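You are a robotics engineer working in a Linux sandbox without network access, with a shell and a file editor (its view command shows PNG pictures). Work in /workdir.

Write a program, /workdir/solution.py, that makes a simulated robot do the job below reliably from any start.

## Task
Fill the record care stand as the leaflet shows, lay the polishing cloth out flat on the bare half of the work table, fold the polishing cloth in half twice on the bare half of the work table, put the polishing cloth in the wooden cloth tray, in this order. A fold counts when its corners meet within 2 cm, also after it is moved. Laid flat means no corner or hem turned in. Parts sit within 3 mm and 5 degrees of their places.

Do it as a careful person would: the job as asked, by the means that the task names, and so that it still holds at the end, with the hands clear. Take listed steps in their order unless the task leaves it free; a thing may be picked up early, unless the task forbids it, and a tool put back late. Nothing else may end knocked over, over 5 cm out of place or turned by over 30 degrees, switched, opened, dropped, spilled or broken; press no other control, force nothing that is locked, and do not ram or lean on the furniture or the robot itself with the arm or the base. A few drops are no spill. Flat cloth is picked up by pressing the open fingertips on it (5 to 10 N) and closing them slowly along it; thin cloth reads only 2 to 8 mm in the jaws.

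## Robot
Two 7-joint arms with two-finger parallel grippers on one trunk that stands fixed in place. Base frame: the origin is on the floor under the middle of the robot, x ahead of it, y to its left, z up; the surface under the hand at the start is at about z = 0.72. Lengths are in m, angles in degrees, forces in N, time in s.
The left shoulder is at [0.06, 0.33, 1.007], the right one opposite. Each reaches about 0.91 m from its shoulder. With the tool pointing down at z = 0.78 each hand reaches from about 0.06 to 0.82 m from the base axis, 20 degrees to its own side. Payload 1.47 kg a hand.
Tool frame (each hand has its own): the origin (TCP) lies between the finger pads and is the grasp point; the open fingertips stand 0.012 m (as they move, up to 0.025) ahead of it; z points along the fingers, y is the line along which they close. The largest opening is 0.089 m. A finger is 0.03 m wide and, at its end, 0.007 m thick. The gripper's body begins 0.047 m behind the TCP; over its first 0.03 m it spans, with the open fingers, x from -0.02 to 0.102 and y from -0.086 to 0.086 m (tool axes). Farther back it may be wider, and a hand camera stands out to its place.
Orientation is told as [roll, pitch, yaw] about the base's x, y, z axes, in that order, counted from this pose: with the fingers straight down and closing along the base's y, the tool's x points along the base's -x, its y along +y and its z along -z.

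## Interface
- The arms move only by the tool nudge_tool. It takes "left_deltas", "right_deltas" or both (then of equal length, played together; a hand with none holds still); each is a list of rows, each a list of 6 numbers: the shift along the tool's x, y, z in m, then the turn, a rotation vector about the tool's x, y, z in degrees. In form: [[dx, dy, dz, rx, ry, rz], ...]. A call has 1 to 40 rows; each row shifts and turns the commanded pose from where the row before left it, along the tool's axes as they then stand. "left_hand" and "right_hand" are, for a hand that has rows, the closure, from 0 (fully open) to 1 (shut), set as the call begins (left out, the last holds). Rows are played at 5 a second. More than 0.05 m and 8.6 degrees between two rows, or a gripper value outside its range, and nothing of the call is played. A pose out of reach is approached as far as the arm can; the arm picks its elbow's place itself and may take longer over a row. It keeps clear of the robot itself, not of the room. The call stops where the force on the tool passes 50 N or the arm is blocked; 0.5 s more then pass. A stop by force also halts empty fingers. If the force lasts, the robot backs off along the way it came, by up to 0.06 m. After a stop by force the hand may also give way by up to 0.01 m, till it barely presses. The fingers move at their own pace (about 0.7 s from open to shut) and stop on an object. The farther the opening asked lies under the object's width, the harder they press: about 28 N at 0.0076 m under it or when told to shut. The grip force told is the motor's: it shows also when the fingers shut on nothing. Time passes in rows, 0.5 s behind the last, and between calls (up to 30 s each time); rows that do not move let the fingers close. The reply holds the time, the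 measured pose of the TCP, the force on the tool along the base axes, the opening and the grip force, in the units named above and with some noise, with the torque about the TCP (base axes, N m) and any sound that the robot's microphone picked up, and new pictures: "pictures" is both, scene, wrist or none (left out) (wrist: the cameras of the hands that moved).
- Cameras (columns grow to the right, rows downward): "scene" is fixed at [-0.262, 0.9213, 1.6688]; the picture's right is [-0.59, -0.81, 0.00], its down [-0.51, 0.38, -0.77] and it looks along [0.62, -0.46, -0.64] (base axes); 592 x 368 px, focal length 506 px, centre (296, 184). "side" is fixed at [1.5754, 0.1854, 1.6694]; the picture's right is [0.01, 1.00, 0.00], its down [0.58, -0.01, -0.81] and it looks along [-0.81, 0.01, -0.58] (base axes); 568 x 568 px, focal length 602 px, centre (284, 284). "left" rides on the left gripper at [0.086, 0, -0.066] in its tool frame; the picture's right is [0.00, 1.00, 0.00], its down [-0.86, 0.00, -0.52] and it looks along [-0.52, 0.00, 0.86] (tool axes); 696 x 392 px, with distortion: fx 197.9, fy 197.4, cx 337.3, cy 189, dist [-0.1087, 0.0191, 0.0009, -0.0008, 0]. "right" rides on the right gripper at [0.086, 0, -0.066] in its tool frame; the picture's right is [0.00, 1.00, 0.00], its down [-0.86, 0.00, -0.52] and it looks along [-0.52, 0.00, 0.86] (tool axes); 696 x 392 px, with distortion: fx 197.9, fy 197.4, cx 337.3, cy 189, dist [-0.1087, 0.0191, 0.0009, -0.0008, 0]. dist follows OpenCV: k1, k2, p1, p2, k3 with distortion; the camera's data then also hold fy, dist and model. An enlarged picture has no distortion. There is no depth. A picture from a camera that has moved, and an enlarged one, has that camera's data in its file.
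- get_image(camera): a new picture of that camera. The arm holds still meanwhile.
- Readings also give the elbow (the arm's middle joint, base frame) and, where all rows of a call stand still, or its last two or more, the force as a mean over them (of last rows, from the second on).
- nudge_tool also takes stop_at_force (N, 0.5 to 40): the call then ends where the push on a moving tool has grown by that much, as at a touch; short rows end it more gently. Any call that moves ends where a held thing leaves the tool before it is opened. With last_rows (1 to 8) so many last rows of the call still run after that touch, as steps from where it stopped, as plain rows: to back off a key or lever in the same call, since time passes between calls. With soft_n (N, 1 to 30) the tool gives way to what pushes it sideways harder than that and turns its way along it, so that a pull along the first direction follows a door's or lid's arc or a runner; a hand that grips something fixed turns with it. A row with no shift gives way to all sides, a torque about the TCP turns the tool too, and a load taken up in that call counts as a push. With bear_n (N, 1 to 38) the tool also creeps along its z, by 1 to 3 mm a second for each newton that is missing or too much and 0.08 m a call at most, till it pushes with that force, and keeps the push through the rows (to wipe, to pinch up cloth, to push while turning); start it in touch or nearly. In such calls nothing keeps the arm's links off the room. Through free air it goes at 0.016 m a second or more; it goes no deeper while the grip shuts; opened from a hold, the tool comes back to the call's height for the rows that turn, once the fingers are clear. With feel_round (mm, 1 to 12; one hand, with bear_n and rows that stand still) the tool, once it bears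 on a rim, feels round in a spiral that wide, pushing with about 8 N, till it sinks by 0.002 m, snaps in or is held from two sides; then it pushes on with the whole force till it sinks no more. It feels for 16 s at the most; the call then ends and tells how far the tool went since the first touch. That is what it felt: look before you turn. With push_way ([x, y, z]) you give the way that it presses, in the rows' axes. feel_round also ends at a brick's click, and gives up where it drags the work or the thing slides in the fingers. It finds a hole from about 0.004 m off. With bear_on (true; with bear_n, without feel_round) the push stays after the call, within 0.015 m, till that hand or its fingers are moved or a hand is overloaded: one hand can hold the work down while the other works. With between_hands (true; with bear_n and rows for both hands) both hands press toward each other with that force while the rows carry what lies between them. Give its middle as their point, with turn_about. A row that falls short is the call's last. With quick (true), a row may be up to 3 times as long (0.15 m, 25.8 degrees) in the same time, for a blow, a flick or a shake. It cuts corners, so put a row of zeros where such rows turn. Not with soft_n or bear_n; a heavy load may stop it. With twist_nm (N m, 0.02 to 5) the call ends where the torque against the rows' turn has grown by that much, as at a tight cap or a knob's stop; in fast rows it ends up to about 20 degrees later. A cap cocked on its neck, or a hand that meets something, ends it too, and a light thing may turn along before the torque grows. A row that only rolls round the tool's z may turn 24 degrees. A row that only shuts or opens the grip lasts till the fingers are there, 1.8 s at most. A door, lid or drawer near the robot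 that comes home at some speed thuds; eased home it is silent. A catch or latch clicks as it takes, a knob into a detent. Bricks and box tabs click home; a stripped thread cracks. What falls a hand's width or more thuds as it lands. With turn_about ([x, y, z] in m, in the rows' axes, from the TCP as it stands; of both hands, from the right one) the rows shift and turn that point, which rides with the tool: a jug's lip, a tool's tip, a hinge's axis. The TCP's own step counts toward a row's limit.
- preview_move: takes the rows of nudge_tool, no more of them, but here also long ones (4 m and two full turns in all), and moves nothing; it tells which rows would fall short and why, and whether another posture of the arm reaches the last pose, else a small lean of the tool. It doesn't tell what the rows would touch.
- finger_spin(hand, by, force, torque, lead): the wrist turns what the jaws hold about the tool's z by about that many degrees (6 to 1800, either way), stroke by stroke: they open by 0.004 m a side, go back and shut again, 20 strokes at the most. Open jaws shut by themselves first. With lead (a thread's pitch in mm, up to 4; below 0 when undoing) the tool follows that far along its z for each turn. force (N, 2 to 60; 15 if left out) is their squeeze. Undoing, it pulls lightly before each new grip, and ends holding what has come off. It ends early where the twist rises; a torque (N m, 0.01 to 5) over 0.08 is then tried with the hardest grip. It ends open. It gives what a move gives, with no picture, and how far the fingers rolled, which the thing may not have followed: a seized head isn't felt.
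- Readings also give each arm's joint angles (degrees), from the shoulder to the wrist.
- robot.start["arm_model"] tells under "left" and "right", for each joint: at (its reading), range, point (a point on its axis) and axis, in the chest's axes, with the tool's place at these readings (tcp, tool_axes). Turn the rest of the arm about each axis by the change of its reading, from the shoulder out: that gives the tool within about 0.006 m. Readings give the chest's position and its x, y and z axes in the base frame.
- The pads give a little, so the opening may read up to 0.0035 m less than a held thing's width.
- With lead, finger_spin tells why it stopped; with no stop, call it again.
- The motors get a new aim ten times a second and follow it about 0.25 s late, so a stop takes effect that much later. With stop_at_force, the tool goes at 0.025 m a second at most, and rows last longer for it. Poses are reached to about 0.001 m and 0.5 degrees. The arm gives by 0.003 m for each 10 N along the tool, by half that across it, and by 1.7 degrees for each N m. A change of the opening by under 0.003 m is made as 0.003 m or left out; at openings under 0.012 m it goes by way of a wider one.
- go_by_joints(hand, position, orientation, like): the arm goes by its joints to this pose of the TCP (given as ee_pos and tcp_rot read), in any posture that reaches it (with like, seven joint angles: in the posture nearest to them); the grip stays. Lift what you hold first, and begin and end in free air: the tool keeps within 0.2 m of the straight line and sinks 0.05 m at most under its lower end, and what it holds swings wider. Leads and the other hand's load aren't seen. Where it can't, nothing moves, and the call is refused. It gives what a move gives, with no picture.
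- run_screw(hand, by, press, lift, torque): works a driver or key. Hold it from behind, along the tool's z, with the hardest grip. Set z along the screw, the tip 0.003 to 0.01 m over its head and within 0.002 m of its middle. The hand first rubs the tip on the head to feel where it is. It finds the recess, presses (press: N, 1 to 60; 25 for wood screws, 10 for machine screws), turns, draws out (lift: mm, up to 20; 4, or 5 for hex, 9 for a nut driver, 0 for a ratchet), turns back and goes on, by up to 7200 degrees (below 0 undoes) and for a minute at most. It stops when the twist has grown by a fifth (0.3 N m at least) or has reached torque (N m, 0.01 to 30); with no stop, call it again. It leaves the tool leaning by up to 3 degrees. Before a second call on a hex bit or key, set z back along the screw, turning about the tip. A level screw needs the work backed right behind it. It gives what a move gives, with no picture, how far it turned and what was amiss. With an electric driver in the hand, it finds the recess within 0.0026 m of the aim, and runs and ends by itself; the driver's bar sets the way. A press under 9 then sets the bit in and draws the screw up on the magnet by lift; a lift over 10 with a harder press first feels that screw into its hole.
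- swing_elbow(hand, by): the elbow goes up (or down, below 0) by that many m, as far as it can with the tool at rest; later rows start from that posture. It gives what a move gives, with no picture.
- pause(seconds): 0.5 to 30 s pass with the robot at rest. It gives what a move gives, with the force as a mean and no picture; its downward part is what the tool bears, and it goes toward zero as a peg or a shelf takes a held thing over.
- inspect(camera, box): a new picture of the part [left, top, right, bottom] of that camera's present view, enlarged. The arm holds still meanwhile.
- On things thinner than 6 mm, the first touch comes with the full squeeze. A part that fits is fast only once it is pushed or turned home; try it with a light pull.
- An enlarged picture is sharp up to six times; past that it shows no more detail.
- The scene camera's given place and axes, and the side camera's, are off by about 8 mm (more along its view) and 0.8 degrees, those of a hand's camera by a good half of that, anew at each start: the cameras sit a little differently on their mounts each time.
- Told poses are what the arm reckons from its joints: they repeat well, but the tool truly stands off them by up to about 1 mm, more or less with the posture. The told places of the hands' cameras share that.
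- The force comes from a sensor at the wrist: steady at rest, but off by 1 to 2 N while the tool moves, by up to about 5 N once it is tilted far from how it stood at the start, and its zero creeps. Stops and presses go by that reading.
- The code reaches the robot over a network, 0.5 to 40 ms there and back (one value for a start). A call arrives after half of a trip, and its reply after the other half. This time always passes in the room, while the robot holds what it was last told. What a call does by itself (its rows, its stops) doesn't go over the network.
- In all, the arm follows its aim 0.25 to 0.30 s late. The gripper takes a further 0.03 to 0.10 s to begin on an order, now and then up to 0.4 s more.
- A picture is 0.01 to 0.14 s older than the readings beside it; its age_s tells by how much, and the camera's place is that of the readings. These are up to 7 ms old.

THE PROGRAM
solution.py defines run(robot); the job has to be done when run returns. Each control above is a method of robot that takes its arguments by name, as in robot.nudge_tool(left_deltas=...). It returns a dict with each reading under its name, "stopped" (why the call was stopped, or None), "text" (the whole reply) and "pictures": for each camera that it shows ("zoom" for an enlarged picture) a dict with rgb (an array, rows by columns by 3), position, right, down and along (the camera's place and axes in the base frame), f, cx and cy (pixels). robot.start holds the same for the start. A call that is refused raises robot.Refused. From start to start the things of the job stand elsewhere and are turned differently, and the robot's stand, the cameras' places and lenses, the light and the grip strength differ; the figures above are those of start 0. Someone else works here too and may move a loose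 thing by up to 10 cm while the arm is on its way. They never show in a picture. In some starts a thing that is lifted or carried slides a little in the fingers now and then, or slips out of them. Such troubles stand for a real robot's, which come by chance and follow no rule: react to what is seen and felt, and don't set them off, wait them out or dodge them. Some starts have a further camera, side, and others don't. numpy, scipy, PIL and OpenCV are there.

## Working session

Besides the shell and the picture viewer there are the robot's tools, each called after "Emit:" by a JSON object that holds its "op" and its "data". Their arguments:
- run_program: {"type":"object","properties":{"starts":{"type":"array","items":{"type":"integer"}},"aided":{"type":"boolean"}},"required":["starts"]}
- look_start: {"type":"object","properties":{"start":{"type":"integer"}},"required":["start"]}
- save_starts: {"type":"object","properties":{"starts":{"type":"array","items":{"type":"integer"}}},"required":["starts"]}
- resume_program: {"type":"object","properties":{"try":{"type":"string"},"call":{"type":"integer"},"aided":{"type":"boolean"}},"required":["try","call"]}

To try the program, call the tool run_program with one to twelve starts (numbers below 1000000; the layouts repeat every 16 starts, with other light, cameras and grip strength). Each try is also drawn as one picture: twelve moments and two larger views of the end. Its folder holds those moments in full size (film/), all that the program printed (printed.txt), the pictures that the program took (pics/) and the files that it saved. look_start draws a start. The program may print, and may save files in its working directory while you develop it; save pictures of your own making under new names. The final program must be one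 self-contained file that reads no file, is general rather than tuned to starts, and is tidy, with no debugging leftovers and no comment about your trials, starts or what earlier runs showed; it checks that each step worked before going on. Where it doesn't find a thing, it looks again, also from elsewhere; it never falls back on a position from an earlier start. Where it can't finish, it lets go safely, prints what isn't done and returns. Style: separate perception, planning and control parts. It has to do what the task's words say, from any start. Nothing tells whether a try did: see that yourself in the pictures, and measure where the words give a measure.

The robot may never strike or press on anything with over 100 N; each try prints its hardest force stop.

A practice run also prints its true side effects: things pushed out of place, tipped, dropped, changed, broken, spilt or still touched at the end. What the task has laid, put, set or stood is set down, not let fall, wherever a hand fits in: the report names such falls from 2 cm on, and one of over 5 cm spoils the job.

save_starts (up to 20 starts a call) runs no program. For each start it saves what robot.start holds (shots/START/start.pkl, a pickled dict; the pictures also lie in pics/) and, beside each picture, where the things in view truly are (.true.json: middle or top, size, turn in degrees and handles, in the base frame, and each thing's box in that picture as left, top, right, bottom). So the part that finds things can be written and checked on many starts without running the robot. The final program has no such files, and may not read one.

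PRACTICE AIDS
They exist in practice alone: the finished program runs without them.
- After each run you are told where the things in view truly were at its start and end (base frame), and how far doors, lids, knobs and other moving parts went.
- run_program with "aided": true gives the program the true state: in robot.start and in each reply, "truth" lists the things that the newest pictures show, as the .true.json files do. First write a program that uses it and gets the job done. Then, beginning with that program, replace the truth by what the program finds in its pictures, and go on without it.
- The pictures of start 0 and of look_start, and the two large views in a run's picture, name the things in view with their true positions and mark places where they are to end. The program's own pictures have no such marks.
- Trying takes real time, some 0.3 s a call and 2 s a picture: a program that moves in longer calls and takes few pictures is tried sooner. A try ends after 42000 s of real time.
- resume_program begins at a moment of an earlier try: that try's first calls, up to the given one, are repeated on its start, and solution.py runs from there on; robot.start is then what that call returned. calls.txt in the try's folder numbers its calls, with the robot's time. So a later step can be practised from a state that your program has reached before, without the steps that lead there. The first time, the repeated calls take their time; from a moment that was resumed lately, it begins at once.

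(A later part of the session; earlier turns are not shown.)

View /workdir/v/a.png

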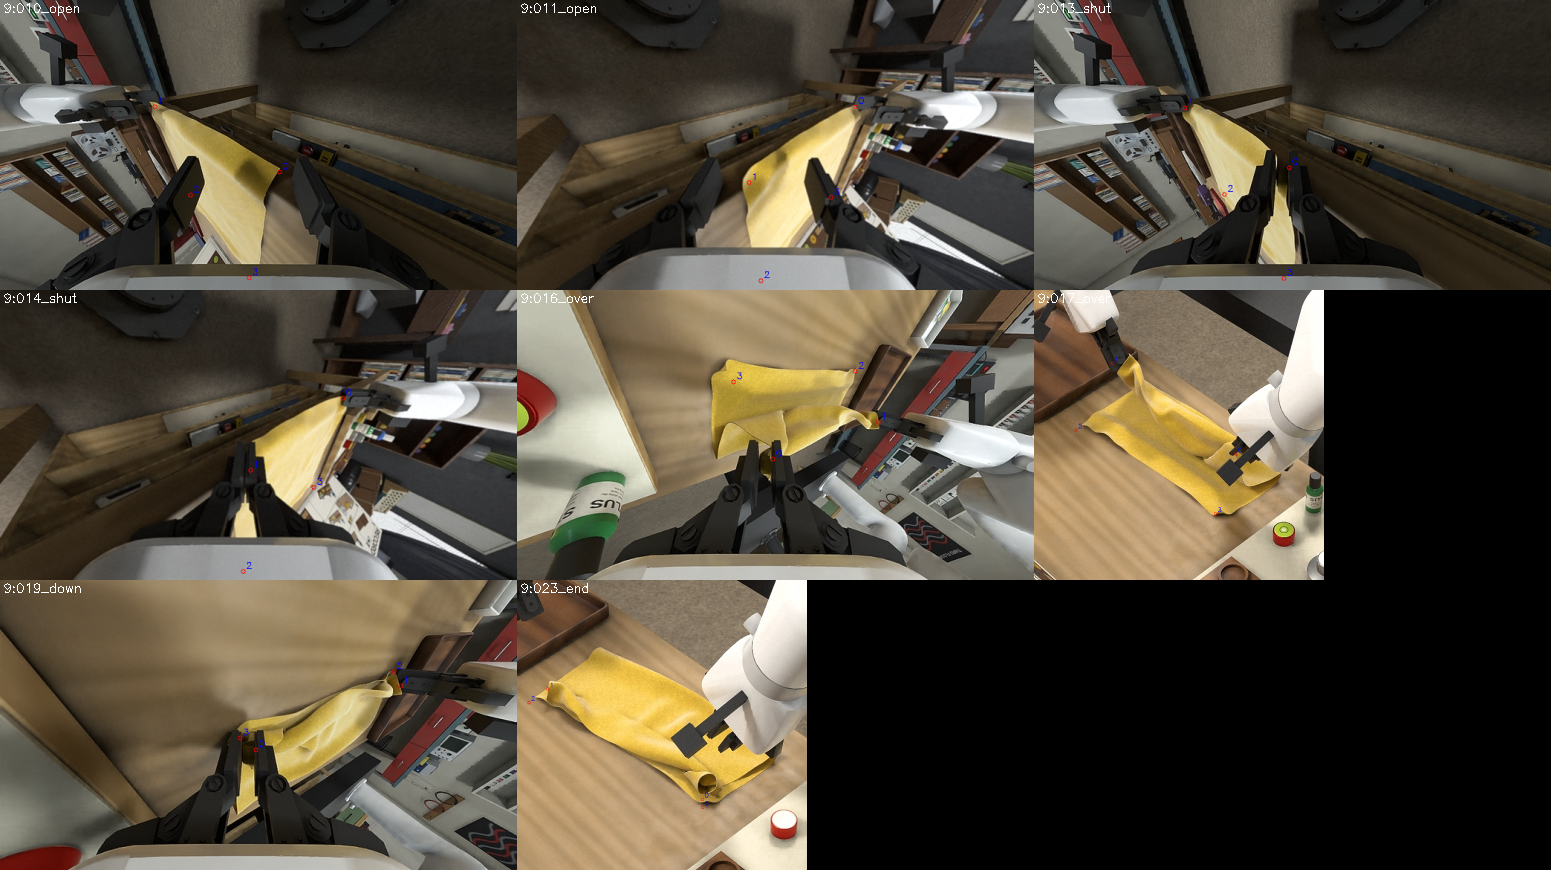

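```bash
cd /workdir && ls && wc -l src/*.py *.py
```

```text
__pycache__
build.py
cache
cal_test.py
col.py
colstat.py
dbg.py
dev.py
dims.json
dims.py
e1.py
kin.py
last.py
lg.sh
lib.py
mont.py
ortho.py
pics
runs
shots
show.py
solution.py
src
start0
summ.py
t.py
t2.py
v
xp.py
    13 src/a_head.py
   204 src/b_geometry.py
   113 src/b_things.py
   296 src/c_edges.py
   119 src/e_plan.py
   100 src/g_control.py
   289 src/h_stand.py
     5 src/z_run.py
     8 build.py
    33 cal_test.py
    18 col.py
    33 colstat.py
    65 dbg.py
   109 dev.py
    75 dims.py
    26 e1.py
    25 kin.py
    17 last.py
    32 lib.py
    12 mont.py
    18 ortho.py
    15 show.py
  1303 solution.py
     9 summ.py
    12 t.py
     4 t2.py
    56 xp.py
  3009 total
```

```bash
cd /workdir && cat src/a_head.py src/b_geometry.py src/b_things.py
```

```text
"""Fill the record care stand, then lay the polishing cloth flat, fold it twice and put it in its tray.

The file has five parts: geometry, what is known of the things, perception, planning and control,
followed by the steps of the job. Lengths are in m and angles in degrees unless a comment says otherwise.
"""

from dataclasses import dataclass

import cv2
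import numpy as np
from scipy import ndimage
from scipy.spatial.transform import Rotation

# ======================================================================================
# Geometry
# ======================================================================================

UP = np.array([0.0, 0.0, 1.0])
FINGERS_DOWN = np.diag([-1.0, 1.0, -1.0])


def turned(vector):
    """Rotation matrix of a rotation vector in radians."""
    return cv2.Rodrigues(np.asarray(vector, float))[0]


def about_up(degrees):
    return turned(UP * np.radians(degrees))


def tool_axes(roll=0.0, pitch=0.0, yaw=0.0):
    """The tool's axes (columns, base frame) for an orientation as the robot tells it."""
    return Rotation.from_euler("xyz", [roll, pitch, yaw], degrees=True).as_matrix() @ FINGERS_DOWN


def heading(vector):
    return float(np.degrees(np.arctan2(vector[1], vector[0])))


def wrapped(degrees, period=360.0):
    return (degrees + period / 2) % period - period / 2


def unit(vector):
    vector = np.asarray(vector, float)
    return vector / np.maximum(np.linalg.norm(vector, axis=-1, keepdims=True), 1e-12)


def at_height(point, z):
    return np.array([point[0], point[1], z], float)


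def apart(a, b):
    """Level distance between two points."""
    return float(np.hypot(a[0] - b[0], a[1] - b[1]))


def circle(count):
    """So many level unit vectors, evenly spread."""
    angle = np.linspace(0, 2 * np.pi, count, endpoint=False)
    return np.c_[np.cos(angle), np.sin(angle), np.zeros(count)]


def around(point, half, height=0.0):
    """The corners of a level square about a point, and of the same square higher up."""
    return np.array([point + np.array([x, y, z]) for x in (-half, half) for y in (-half, half) for z in (0, height)])


class Shape:
    """A rigid thing in its own frame, with z up from its foot. All sizes are given in mm.

    cylinders (x, y, radius, z0, z1) and boxes (x0, x1, y0, y1, z0, z1) are its bulk. The outlines of the
    cylinders, the circles in rims (x, y, radius, z) and the level rectangles in frames (x0, x1, y0, y1, z)
    are the edges that a camera sees. spots gives, for each of its colours (the main one first), circles
    (x, y, radius, z) of that colour."""

    def __init__(self, cylinders=(), boxes=(), rims=(), frames=(), spots=None):
        self.cylinders = np.array(cylinders, float).reshape(-1, 5) / 1000
        self.boxes = np.array(boxes, float).reshape(-1, 6) / 1000
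        self.rims = np.array(rims, float).reshape(-1, 4) / 1000
        self.frames = np.array(frames, float).reshape(-1, 5) / 1000
        self.spots = {colour: np.vstack([[x, y, z] + radius * circle(12 if radius else 2) for x, y, radius, z in circles]) / 1000
                      for colour, circles in (spots or {}).items()}
        self.height = max([*self.cylinders[:, 4], *self.boxes[:, 5]])

    def edges(self, eye):
        """Points on the edges as seen from eye, and the edges' directions there."""
        points, ways = [], []
        for x, y, radius, z in self.rims:
            ring = circle(36 if radius > 0.006 else 12)
            points.append([x, y, z] + radius * ring)
            ways.append(np.cross(UP, ring))
        for x, y, radius, z0, z1 in self.cylinders:
            towards = np.arctan2(eye[1] - y, eye[0] - x)
            spread = np.arccos(min(radius / max(apart(eye, (x, y)), 1e-6), 1.0))
            heights = np.linspace(z0, z1, 14 if z1 - z0 > 0.03 else 7)[1:-1]
            for angle in (towards - spread, towards + spread):
                points.append(np.c_[np.tile([x + radius * np.cos(angle), y + radius * np.sin(angle)], (len(heights), 1)), heights])
                ways.append(np.tile(UP, (len(heights), 1)))
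        for x0, x1, y0, y1, z in self.frames:
            corners = np.array([[x0, y0, z], [x1, y0, z], [x1, y1, z], [x0, y1, z]])
            for a, b in zip(corners, np.roll(corners, -1, axis=0)):
                share = np.linspace(0.12, 0.88, 32 if apart(a, b) > 0.1 else 16)[:, None]
                points.append(a + share * (b - a))
                ways.append(np.tile(unit(b - a), (len(share), 1)))
        return np.vstack(points), np.vstack(ways)

    def skin(self, spacing=0.006):
        """Points spread over the surface of the bulk."""
        def steps(low, high):
            return np.linspace(low, high, 2 + int((high - low) / spacing))

        points = []
        for x, y, radius, z0, z1 in self.cylinders:
            points += [[x, y, z] + radius * circle(4 + int(2 * np.pi * radius / spacing)) for z in steps(z0, z1)]
        for box in self.boxes:
            grid = np.stack(np.meshgrid(*map(steps, box[0::2], box[1::2])), axis=-1).reshape(-1, 3)
            points.append(grid[((grid == box[0::2]) | (grid == box[1::2])).any(axis=1)])
        return np.vstack(points)

    def distance(self, points):
        """Distance of each point from the bulk, below zero inside it."""
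        gaps = []
        for x, y, radius, z0, z1 in self.cylinders:
            gaps.append(np.c_[np.hypot(points[:, 0] - x, points[:, 1] - y) - radius,
                              np.maximum(z0 - points[:, 2], points[:, 2] - z1)])
        for box in self.boxes:
            gaps.append(np.maximum(box[0::2] - points, points - box[1::2]))
        return np.min([np.linalg.norm(np.maximum(g, 0), axis=1) + np.minimum(g.max(axis=1), 0) for g in gaps], axis=0)

    def hides(self, points, eye, margin):
        """Whether the bulk, grown by margin, lies between each point and the eye."""
        ray = eye - points
        ray = np.where(np.abs(ray) < 1e-9, 1e-9, ray)
        hidden = np.zeros(len(points), bool)
        for x, y, radius, z0, z1 in self.cylinders:
            ends = (np.array([[z0 - margin], [z1 + margin]]) - points[:, 2]) / ray[:, 2]
            first, last = np.maximum(ends.min(axis=0), 0), np.minimum(ends.max(axis=0), 1)
            offset = points[:, :2] - [x, y]
            nearest = np.clip(-(offset * ray[:, :2]).sum(axis=1) / (ray[:, :2] ** 2).sum(axis=1), first, last)
            hidden |= (first < last) & (np.linalg.norm(offset + nearest[:, None] * ray[:, :2], axis=1) < radius + margin)
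        for box in self.boxes:
            low, high = (box[0::2] - margin - points) / ray, (box[1::2] + margin - points) / ray
            hidden |= np.maximum(np.minimum(low, high).max(axis=1), 0) < np.minimum(np.maximum(low, high).min(axis=1), 1)
        return hidden


class Pose:
    """A place (at) and a set of axes (columns)."""

    def __init__(self, at, axes=None):
        self.at = np.array(at, float)
        self.axes = np.eye(3) if axes is None else np.array(axes, float)

    def world(self, points):
        return self.at + np.asarray(points) @ self.axes.T

    def local(self, points):
        return (np.asarray(points) - self.at) @ self.axes

    def carrying(self, relative):
        """Where something is that has the given pose relative to this one."""
        return Pose(self.world(relative.at), self.axes @ relative.axes)

    def relative(self, other):
        """The other pose as seen from this one."""
        return Pose(self.local(other.at), self.axes.T @ other.axes)

    def inverse(self):
        return self.relative(Pose(np.zeros(3)))

    def shifted(self, shift):
        return Pose(self.at + shift, self.axes)

    def turn_to(self, other):
        """The rotation vector, in this pose's axes and in degrees, that leads to the other's axes."""
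        return Rotation.from_matrix(self.axes.T @ other.axes).as_rotvec(degrees=True)

    def toward(self, other, share):
        return Pose(self.at + share * (other.at - self.at), self.axes @ turned(np.radians(share * self.turn_to(other))))


class Body(Pose):
    """A shape at a pose: at is its foot."""

    def __init__(self, shape, at, axes=None):
        super().__init__(at, axes)
        self.shape = shape

    @property
    def yaw(self):
        return heading(self.axes[:, 0])

    @property
    def tilt(self):
        return float(np.degrees(np.arccos(np.clip(self.axes[2, 2], -1, 1))))

    @property
    def middle(self):
        return self.world(UP * self.shape.height / 2)

    def put(self, pose):
        return Body(self.shape, pose.at, pose.axes)

    def moved(self, change):
        """The body shifted by change[:3] and turned about its middle by change[3:], both in base axes."""
        turn = turned(change[3:])
        return Body(self.shape, self.middle + change[:3] + turn @ (self.at - self.middle), turn @ self.axes)

    def skin(self, spacing=0.006):
        return self.world(self.shape.skin(spacing))

    def distance(self, points):
        return self.shape.distance(self.local(points))

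    def hides(self, points, eye, margin):
        return self.shape.hides(self.local(points), self.local(eye), margin)
# ======================================================================================
# What is known of the things: their sizes and colours, and the leaflet's steps
# ======================================================================================

TABLE_Z = 0.72
TABLE = Body(Shape(boxes=[(0, 2000, -2000, 2000, -50, 0)]), (0, 0, TABLE_Z))

BOARD = Shape(boxes=[(-150, 150, -120, 120, 0, 28)], frames=[(-149.2, 149.2, -119.3, 119.3, 28)])
BOARD_Z = TABLE_Z + BOARD.height

# The stand's x points from the trough to the wells, its y from the pins to the wells.
STAND = Shape(
    cylinders=[(22, -72, 3, 9, 24), (-28, -24, 3, 9, 23.5)],
    boxes=[(-55, 55, -108, 108, 0, 7.5), (2, 55, 5, 108, 0, 24), (-16, 1, 5, 108, 0, 17.5), (-55, -46, 5, 108, 0, 17.5),
           (-46, -16, 5, 10.5, 0, 17.5), (-46, -16, 102.5, 108, 0, 17.5), (-50, -14, -99, -63, 0, 13.8)],
    rims=[(28, 80, 18.8, 23.6), (28, 28, 12.4, 23.6), (-32, -81, 15.8, 13.8), (-32, -81, 19.5, 13.8),
          (22, -72, 2.4, 23.8), (-28, -24, 2.5, 23.2)],
    frames=[(-55, 55, -108.3, 108.3, 7.2), (2, 55, 5, 108, 23.6), (-46.1, -15.9, 10.4, 102.6, 17.3)],
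    spots={"walnut": [(10, -40, 12, 8), (30, -90, 10, 8), (-25, -48, 8, 8), (28, 51, 6, 24), (-8, 40, 4, 18)]})
STAND_FLOOR = 0.008

# The room behind the stand is kept free: the leaflet leans there. In the stand's frame.
LEAFLET = Shape(boxes=[(76, 300, -330, 330, -28, 50), (92, 300, -330, 330, 50, 130), (112, 300, -330, 330, 130, 250)])


@dataclass(frozen=True, eq=False)
class Part:
    """A part of the stand. seat is its place in the stand's frame and depth how far it sinks into or over
    its holder. Each of its holds, the best first, is a width and the fingertips' height above its foot.
    A part that isn't round is taken across its x, at one of the given shifts along its y."""
    name: str
    shape: Shape
    seat: tuple
    depth: float
    holds: tuple
    shifts: tuple = ()

    @property
    def is_round(self):
        return not self.shifts


PARTS = (
    Part("record wash bottle",
         Shape(cylinders=[(0, 0, 17.9, 0, 75), (0, 0, 10.1, 81, 105)],
               rims=[(0, 0, 17.85, 0.5), (0, 0, 17.9, 20), (0, 0, 17.9, 65.7), (0, 0, 10.1, 81), (0, 0, 10.1, 104)],
               spots={"blue": [(0, 0, 14.5, 79), (0, 0, 18, 70), (0, 0, 18, 10)]}),
         seat=(0.028, 0.080), depth=0.016, holds=((0.036, 0.045),)),
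    Part("stylus fluid vial",
         Shape(cylinders=[(0, 0, 11.45, 0, 41), (0, 0, 7.9, 46, 64)],
               rims=[(0, 0, 11.45, 0.5), (0, 0, 11.45, 10.2), (0, 0, 11.45, 35), (0, 0, 7.9, 46), (0, 0, 7.9, 62.7)],
               spots={"green": [(0, 0, 9.8, 43.5), (0, 0, 11.5, 38.5), (0, 0, 11.5, 5)]}),
         seat=(0.028, 0.028), depth=0.016, holds=((0.023, 0.022), (0.023, 0.029), (0.016, 0.047))),
    Part("record weight",
         Shape(cylinders=[(0, 0, 27.5, 0, 14), (0, 0, 15.6, 17.4, 36)],
               rims=[(0, 0, 27.3, 14), (0, 0, 15.6, 17.4), (0, 0, 15.6, 35)],
               spots={"steel": [(0, 0, 22, 16), (0, 0, 10, 36), (0, 0, 4, 36)]}),
         seat=(0.022, -0.072), depth=0.016, holds=((0.032, 0.020),)),
    Part("single adaptor",
         Shape(cylinders=[(0, 0, 18.85, 0, 12.6)],
               rims=[(0, 0, 18.85, 0), (0, 0, 18.85, 12.6), (0, 0, 3.45, 12.6), (0, 0, 3.45, 0)],
               spots={"yellow": [(0, 0, 15, 13), (0, 0, 8, 13), (0, 0, 15, 0), (0, 0, 8, 0)]}),
         seat=(-0.028, -0.024), depth=0.016, holds=((0.038, 0.003),)),
    Part("velvet record brush",
         Shape(boxes=[(-13.6, 13.6, -44.4, 44.4, 0, 29.5)],
               frames=[(-13.2, 13.2, -44, 44, 0.6), (-13.3, 13.3, -44.1, 44.1, 9.8), (-13.1, 13.1, -44.2, 44.2, 29.1)],
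               spots={"beech": [(0, -34, 7, 30), (0, 0, 8, 30), (0, 34, 7, 30)],
                      "velvet": [(x, y, 0, 5) for x in (-8, 0, 8) for y in (-44.2, 44.2)]}),
         seat=(-0.031, 0.0565), depth=0.010, holds=((0.028, 0.014), (0.028, 0.018)),
         shifts=(0, -0.008, 0.008, -0.016, 0.016, -0.022, 0.022)),
    Part("bubble level",
         Shape(cylinders=[(0, 0, 14.7, 0, 17.8)],
               rims=[(0, 0, 14.6, 0.5), (0, 0, 13.1, 18), (0, 0, 4.8, 18)],
               spots={"lime": [(0, 0, 10.5, 18), (0, 0, 8, 18)]}),
         seat=(-0.032, -0.081), depth=0.006, holds=((0.030, 0.0085),)),
)

CREAM = np.array([1.0, 0.955, 0.845])

# Green over red and blue over red of each colour, once the board's top is balanced to CREAM.
COLOURS = {
    "blue": ((1.1, 9.0), (1.35, 9.0)),
    "green": ((1.3, 9.0), (0.5, 2.2)),
    "lime": ((1.02, 1.3), (0.0, 0.58)),
    "yellow": ((0.70, 0.99), (0.0, 0.38)),
    "steel": ((0.92, 1.12), (0.895, 1.3)),
    "beech": ((0.80, 0.90), (0.53, 0.71)),
    "velvet": ((0.1, 0.62), (0.2, 0.9)),
    "walnut": ((0.58, 0.755), (0.30, 0.60)),
}

WIDEST_GAP = 0.089
SHOULDERS = {"left": np.array([0.06, 0.33, 1.007]), "right": np.array([0.06, -0.33, 1.007])}
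SIDES = {"left": 1.0, "right": -1.0}
HAND_CAMERA = Pose([0.086, 0.0, -0.066], np.c_[[0, 1, 0], [-0.855, 0, -0.518], [-0.518, 0, 0.855]])


def fingertip_reach(gap):
    """Tool z of the fingertips at an opening: the fingers swing on links and reach farther as they shut."""
    return float(np.sqrt(0.055 ** 2 - (gap / 2 - 0.009) ** 2) - 0.030)


def hand_shape(gap, whole=True):
    """The gripper in the tool's frame: fingers, links and body, and if whole also camera, cable box and wrist."""
    tip, half, links = 1000 * fingertip_reach(gap), 500 * gap, 58 + 310 * gap
    boxes = [(-8, 8, -links, links, -80, -48), (-26, 26, -52, 52, -110, -47)]
    for low, high, wide, thick in ((0, 9, 16, 9), (9, 22, 16, 16), (22, 39, 16, 23), (39, 50, 11, 30), (50, 72, 10, 35)):
        boxes += [(-wide, wide, half, half + thick, tip - high, tip - low),
                  (-wide, wide, -half - thick, -half, tip - high, tip - low)]
    if not whole:
        return Shape(boxes=boxes)
    return Shape(boxes=[*boxes, (68, 110, -17, 17, -102, -46), (30, 80, -10, 10, -130, -90), (-60, -30, -18, 18, -135, -85)],
                 cylinders=[(0, 0, 50, -260, -110)])
```

```bash
cd /workdir && cat src/g_control.py src/e_plan.py src/z_run.py
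```

```text
# ======================================================================================
# Control: moving the hands and taking pictures
# ======================================================================================

class Setback(Exception):
    """A step didn't work, but may work when it is tried again."""


class Unfinished(Exception):
    """The job can't be carried on."""


class Rig:
    """The robot, with its latest readings. Poses are in the base frame."""

    def __init__(self, robot):
        self.robot = robot
        self.readings = dict(robot.start)
        self.lenses = robot.start["pictures"]
        self.cameras = {name: Camera() for name in self.lenses}

    def call(self, control, **arguments):
        reply = getattr(self.robot, control)(**arguments)
        self.readings.update(reply)
        return reply

    def pose(self, side):
        return Pose(self.readings[f"{side}_ee_pos"], tool_axes(*self.readings[f"{side}_tcp_rot"]))

    def gap(self, side):
        return self.readings[f"{side}_finger_gap"]

    def force(self, side):
        return np.array(self.readings[f"{side}_wrist_force"])

    def move(self, paths, speed=0.2, gaps=None, rest=2, **options):
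        """Moves each hand of paths through its waypoints (as many for each), starting and ending gently.
        gaps are openings to take as the move begins. Returns why the move was stopped, or None."""
        tracks = {side: [self.pose(side), *path] for side, path in paths.items()}
        legs = np.max([[max(np.linalg.norm(b.at - a.at) * 5 / speed, np.linalg.norm(a.turn_to(b)) / 7.5) + 1e-6
                        for a, b in zip(track, track[1:])] for track in tracks.values()], axis=0)
        marks = np.r_[0, np.cumsum(legs)]
        count = int(np.ceil(marks[-1])) + (2 if marks[-1] > 1 else 0)
        paces = np.minimum(np.minimum(np.arange(count) + 1, count - np.arange(count)) / 3, 1)
        places = np.interp(np.cumsum(paces) / paces.sum() * marks[-1], marks, np.arange(len(marks)))
        rows = {}
        for side, track in tracks.items():
            legs_reached = np.minimum(places.astype(int), len(track) - 2)
            poses = [track[0], *(track[leg].toward(track[leg + 1], place - leg) for leg, place in zip(legs_reached, places))]
            rows[side] = [[*map(float, a.local(b.at)), *map(float, a.turn_to(b))] for a, b in zip(poses, poses[1:])]
        stopped = self.play({side: rows[side] + [[0.0] * 6] * rest for side in rows}, gaps, **options)
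        if not stopped and any(np.linalg.norm(self.pose(side).at - path[-1].at) > 0.02 for side, path in paths.items()):
            return "the arm fell short of its goal"
        return stopped

    def play(self, rows, gaps=None, **options):
        closures = {f"{side}_hand": float(np.clip(1 - gap / WIDEST_GAP, 0, 1)) for side, gap in (gaps or {}).items()}
        for first in range(0, len(next(iter(rows.values()))), 40):
            deltas = {f"{side}_deltas": side_rows[first:first + 40] for side, side_rows in rows.items()}
            stopped = self.call("nudge_tool", **deltas, **closures, **options)["stopped"]
            if stopped:
                return stopped
            closures = {}
        return None

    def hold(self, sides, rows=2, gap=None, **options):
        """Keeps the hands still for some rows, while their fingers go to the opening gap if one is given."""
        return self.play({side: [[0.0] * 6] * rows for side in sides}, None if gap is None else dict.fromkeys(sides, gap), **options)

    def settle(self, side, goal):
        """Takes out what is left sideways between the hand and a goal that it has nearly reached."""
        for _ in range(3):
            if apart(self.pose(side).at, goal.at) < 0.0006:
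                break
            self.move({side: [goal]}, speed=0.05, rest=1)

    def take_posture(self, side, position, yaw):
        """Goes by the joints to a pose in free air, with the elbow up and the last joint on its outer side."""
        joints = [0, 0, 0, 90, 0, 90, -135]
        self.call("go_by_joints", hand=side, position=position, orientation=[0, 0, yaw], like=joints)

    def look(self, name, points=None):
        """A view from a camera, enlarged to the given points, or of all that it sees."""
        lens = self.lenses[name]
        size = np.array(lens["rgb"].shape[1::-1])
        low, high = np.zeros(2), size
        if points is not None:
            camera = (self.pose(name).carrying(HAND_CAMERA) if name in SIDES
                      else Pose(lens["position"], np.c_[lens["right"], lens["down"], lens["along"]]))
            seen = camera.local(points)
            pixels = seen[:, :2] / np.maximum(seen[:, 2:], 0.02)
            squared = np.minimum((pixels ** 2).sum(axis=1, keepdims=True), 4.0)
            k1, k2 = lens.get("dist", (0, 0))[:2]
            pixels = np.clip(pixels * (1 + k1 * squared + k2 * squared ** 2) * lens["f"] + [lens["cx"], lens["cy"]], 0, size)
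            half = size / 2 * np.clip((np.ptp(pixels, axis=0) / size).max(), 0.17, 1.0)
            middle = np.clip((pixels.min(axis=0) + pixels.max(axis=0)) / 2, half, size - half)
            low, high = middle - half, middle + half
        picture = self.call("inspect", camera=name, box=[int(round(edge)) for edge in (*low, *high)])["pictures"]["zoom"]
        hands = [Body(hand_shape(self.gap(side), side != name), self.pose(side).at, self.pose(side).axes) for side in SIDES]
        return View(picture, self.cameras[name], hands)
# ======================================================================================
# Planning: what the arms reach, how to take a part and which way to go
# ======================================================================================

ARM_LENGTH = 0.638


def stretch(side, pose):
    """How far the arm has to stretch from its shoulder for a pose of the tool."""
    along = pose.axes[:, 2]
    wrist = pose.at - 0.247 * along - SHOULDERS[side]
    return float(np.hypot(wrist @ along, np.linalg.norm(np.cross(wrist, along)) - 0.076))


def tool_yaw(axes):
    return heading(axes[:, 1]) - 90.0


def wrist_turn(side, pose):
    """The tool's yaw, counted outward from the line of the arm. The last joint's stop lies at zero."""
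    return (SIDES[side] * (tool_yaw(pose.axes) - heading(pose.at - SHOULDERS[side])) + 20.0) % 360.0 - 20.0


def reachable(side, pose):
    return stretch(side, pose) < ARM_LENGTH and 12 <= wrist_turn(side, pose) <= 215


def within_reach(side, pose):
    """The pose, with the fingers leaning away from the shoulder as much as the arm needs to get there."""
    hinge = np.cross(unit(at_height(pose.at - SHOULDERS[side], 0)), UP)
    for lean in range(0, 61):
        leaned = Pose(pose.at, turned(hinge * np.radians(lean)) @ pose.axes)
        if stretch(side, leaned) < ARM_LENGTH - 0.004:
            break
    return leaned


def look_pose(side, eye, target, turn):
    """A pose of the tool that has its camera at eye, its wrist turned by about turn, and target in the part
    of the picture that the gripper leaves free."""
    yaw = heading(eye - SHOULDERS[side]) + SIDES[side] * turn
    ahead = np.degrees(np.arctan2((target - eye) @ about_up(yaw)[:, 0], eye[2] - target[2]))
    axes = tool_axes(0, np.clip(14.0 - ahead, -30, 15), yaw)
    return within_reach(side, Pose(eye - axes @ HAND_CAMERA.at, axes))


def clearances(points, obstacles):
    """The least distance of the points from each obstacle."""
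    return np.array([obstacle.distance(points).min() for obstacle in obstacles])


def between(side, start, goal, spacing=0.03):
    """Poses from start (left out) to goal, along which the wrist doesn't pass its stop."""
    swing = SIDES[side] * (wrist_turn(side, goal) - wrist_turn(side, start))
    swing += wrapped(heading(goal.at - SHOULDERS[side]) - heading(start.at - SHOULDERS[side]))
    unswung = Pose(goal.at, about_up(-swing) @ goal.axes)
    count = 1 + int(max(np.linalg.norm(goal.at - start.at) / spacing, abs(swing) / 15))
    poses = [(share, start.toward(unswung, share)) for share in np.linspace(0, 1, count + 1)[1:]]
    return [Pose(pose.at, about_up(share * swing) @ pose.axes) for share, pose in poses]


def route(side, start, goal, skin, obstacles, margin):
    """Waypoints up, across and down, as low as keeps the skin (points in the tool's frame) off the obstacles."""
    for floor in np.arange(min(start.at[2], goal.at[2]), 1.1, 0.008):
        ends = [Pose(at_height(pose.at, max(pose.at[2], floor)), pose.axes) for pose in (start, goal)]
        across = [ends[0], *between(side, *ends)]
        if all(clearances(pose.world(skin), obstacles).min() > margin for pose in across):
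            break
    return [*across, goal]


@dataclass
class Grasp:
    """pose is the tool's pose relative to the part; width is the part's width between the fingers."""
    pose: Pose
    width: float

    @property
    def opening(self):
        return self.width + 0.014

    @property
    def release(self):
        return self.width + 0.006


def grasp_choices(part):
    """All the ways to take an upright part from above, each with a cost for being less sure."""
    for rank, (width, height) in enumerate(part.holds):
        for pitch in (0, -4, -8, -12, -16, -20, -25, 8, 16):
            lean = np.radians(abs(pitch))
            for yaw in range(0, 360, 6) if part.is_round else (90, 270):
                axes = tool_axes(0, pitch, yaw)
                for shift in part.shifts or (0.0,):
                    pad = np.array([0, shift, height + 0.016 * np.sin(lean) + 0.005 * np.cos(lean)])
                    at = pad - axes[:, 2] * (fingertip_reach(width) - 0.005)
                    yield Grasp(Pose(at, axes), width), 4 * rank + 0.4 * abs(pitch) + 150 * abs(shift)


def plan_grasp(side, part, origin, destination, obstacles):
    """The grasp that leaves the hand the most room both where the part is and where it goes, or None."""
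    skins, best, least = {}, None, np.inf
    wanted = np.array([0.003 if obstacle.shape is STAND else 0.011 for obstacle in obstacles])
    choices = [(grasp, cost + 0.02 * abs(wrist_turn(side, destination.carrying(grasp.pose)) - 45))
               for grasp, cost in grasp_choices(part)]
    for grasp, cost in sorted(choices, key=lambda choice: choice[1]):
        if cost >= least:
            break
        ends = [origin.carrying(grasp.pose), destination.carrying(grasp.pose)]
        if not all(reachable(side, end.shifted(UP * rise)) for end in ends for rise in (0, 0.05)):
            continue
        if grasp.width not in skins:
            skins[grasp.width] = [hand_shape(gap).skin(0.009) for gap in (grasp.opening, grasp.release)]
        rooms = np.array([clearances(np.vstack([end.world(skin), end.world(skin) + UP * 0.025]), obstacles)
                          for end, skin in zip(ends, skins[grasp.width])])
        cost += (0.3 * (1000 * np.maximum(wanted - rooms, 0)) ** 2).sum()
        if rooms.min() > -0.001 and cost < least:
            best, least = grasp, cost
    return best
def run(robot):
    rig = Rig(robot)
    rig.move({"right": [Pose(PARKED["right"][0], tool_axes(0, 0, PARKED["right"][1]))]})
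    rig.take_posture("left", *PARKED["left"])
    StandWork(rig).fill()
```

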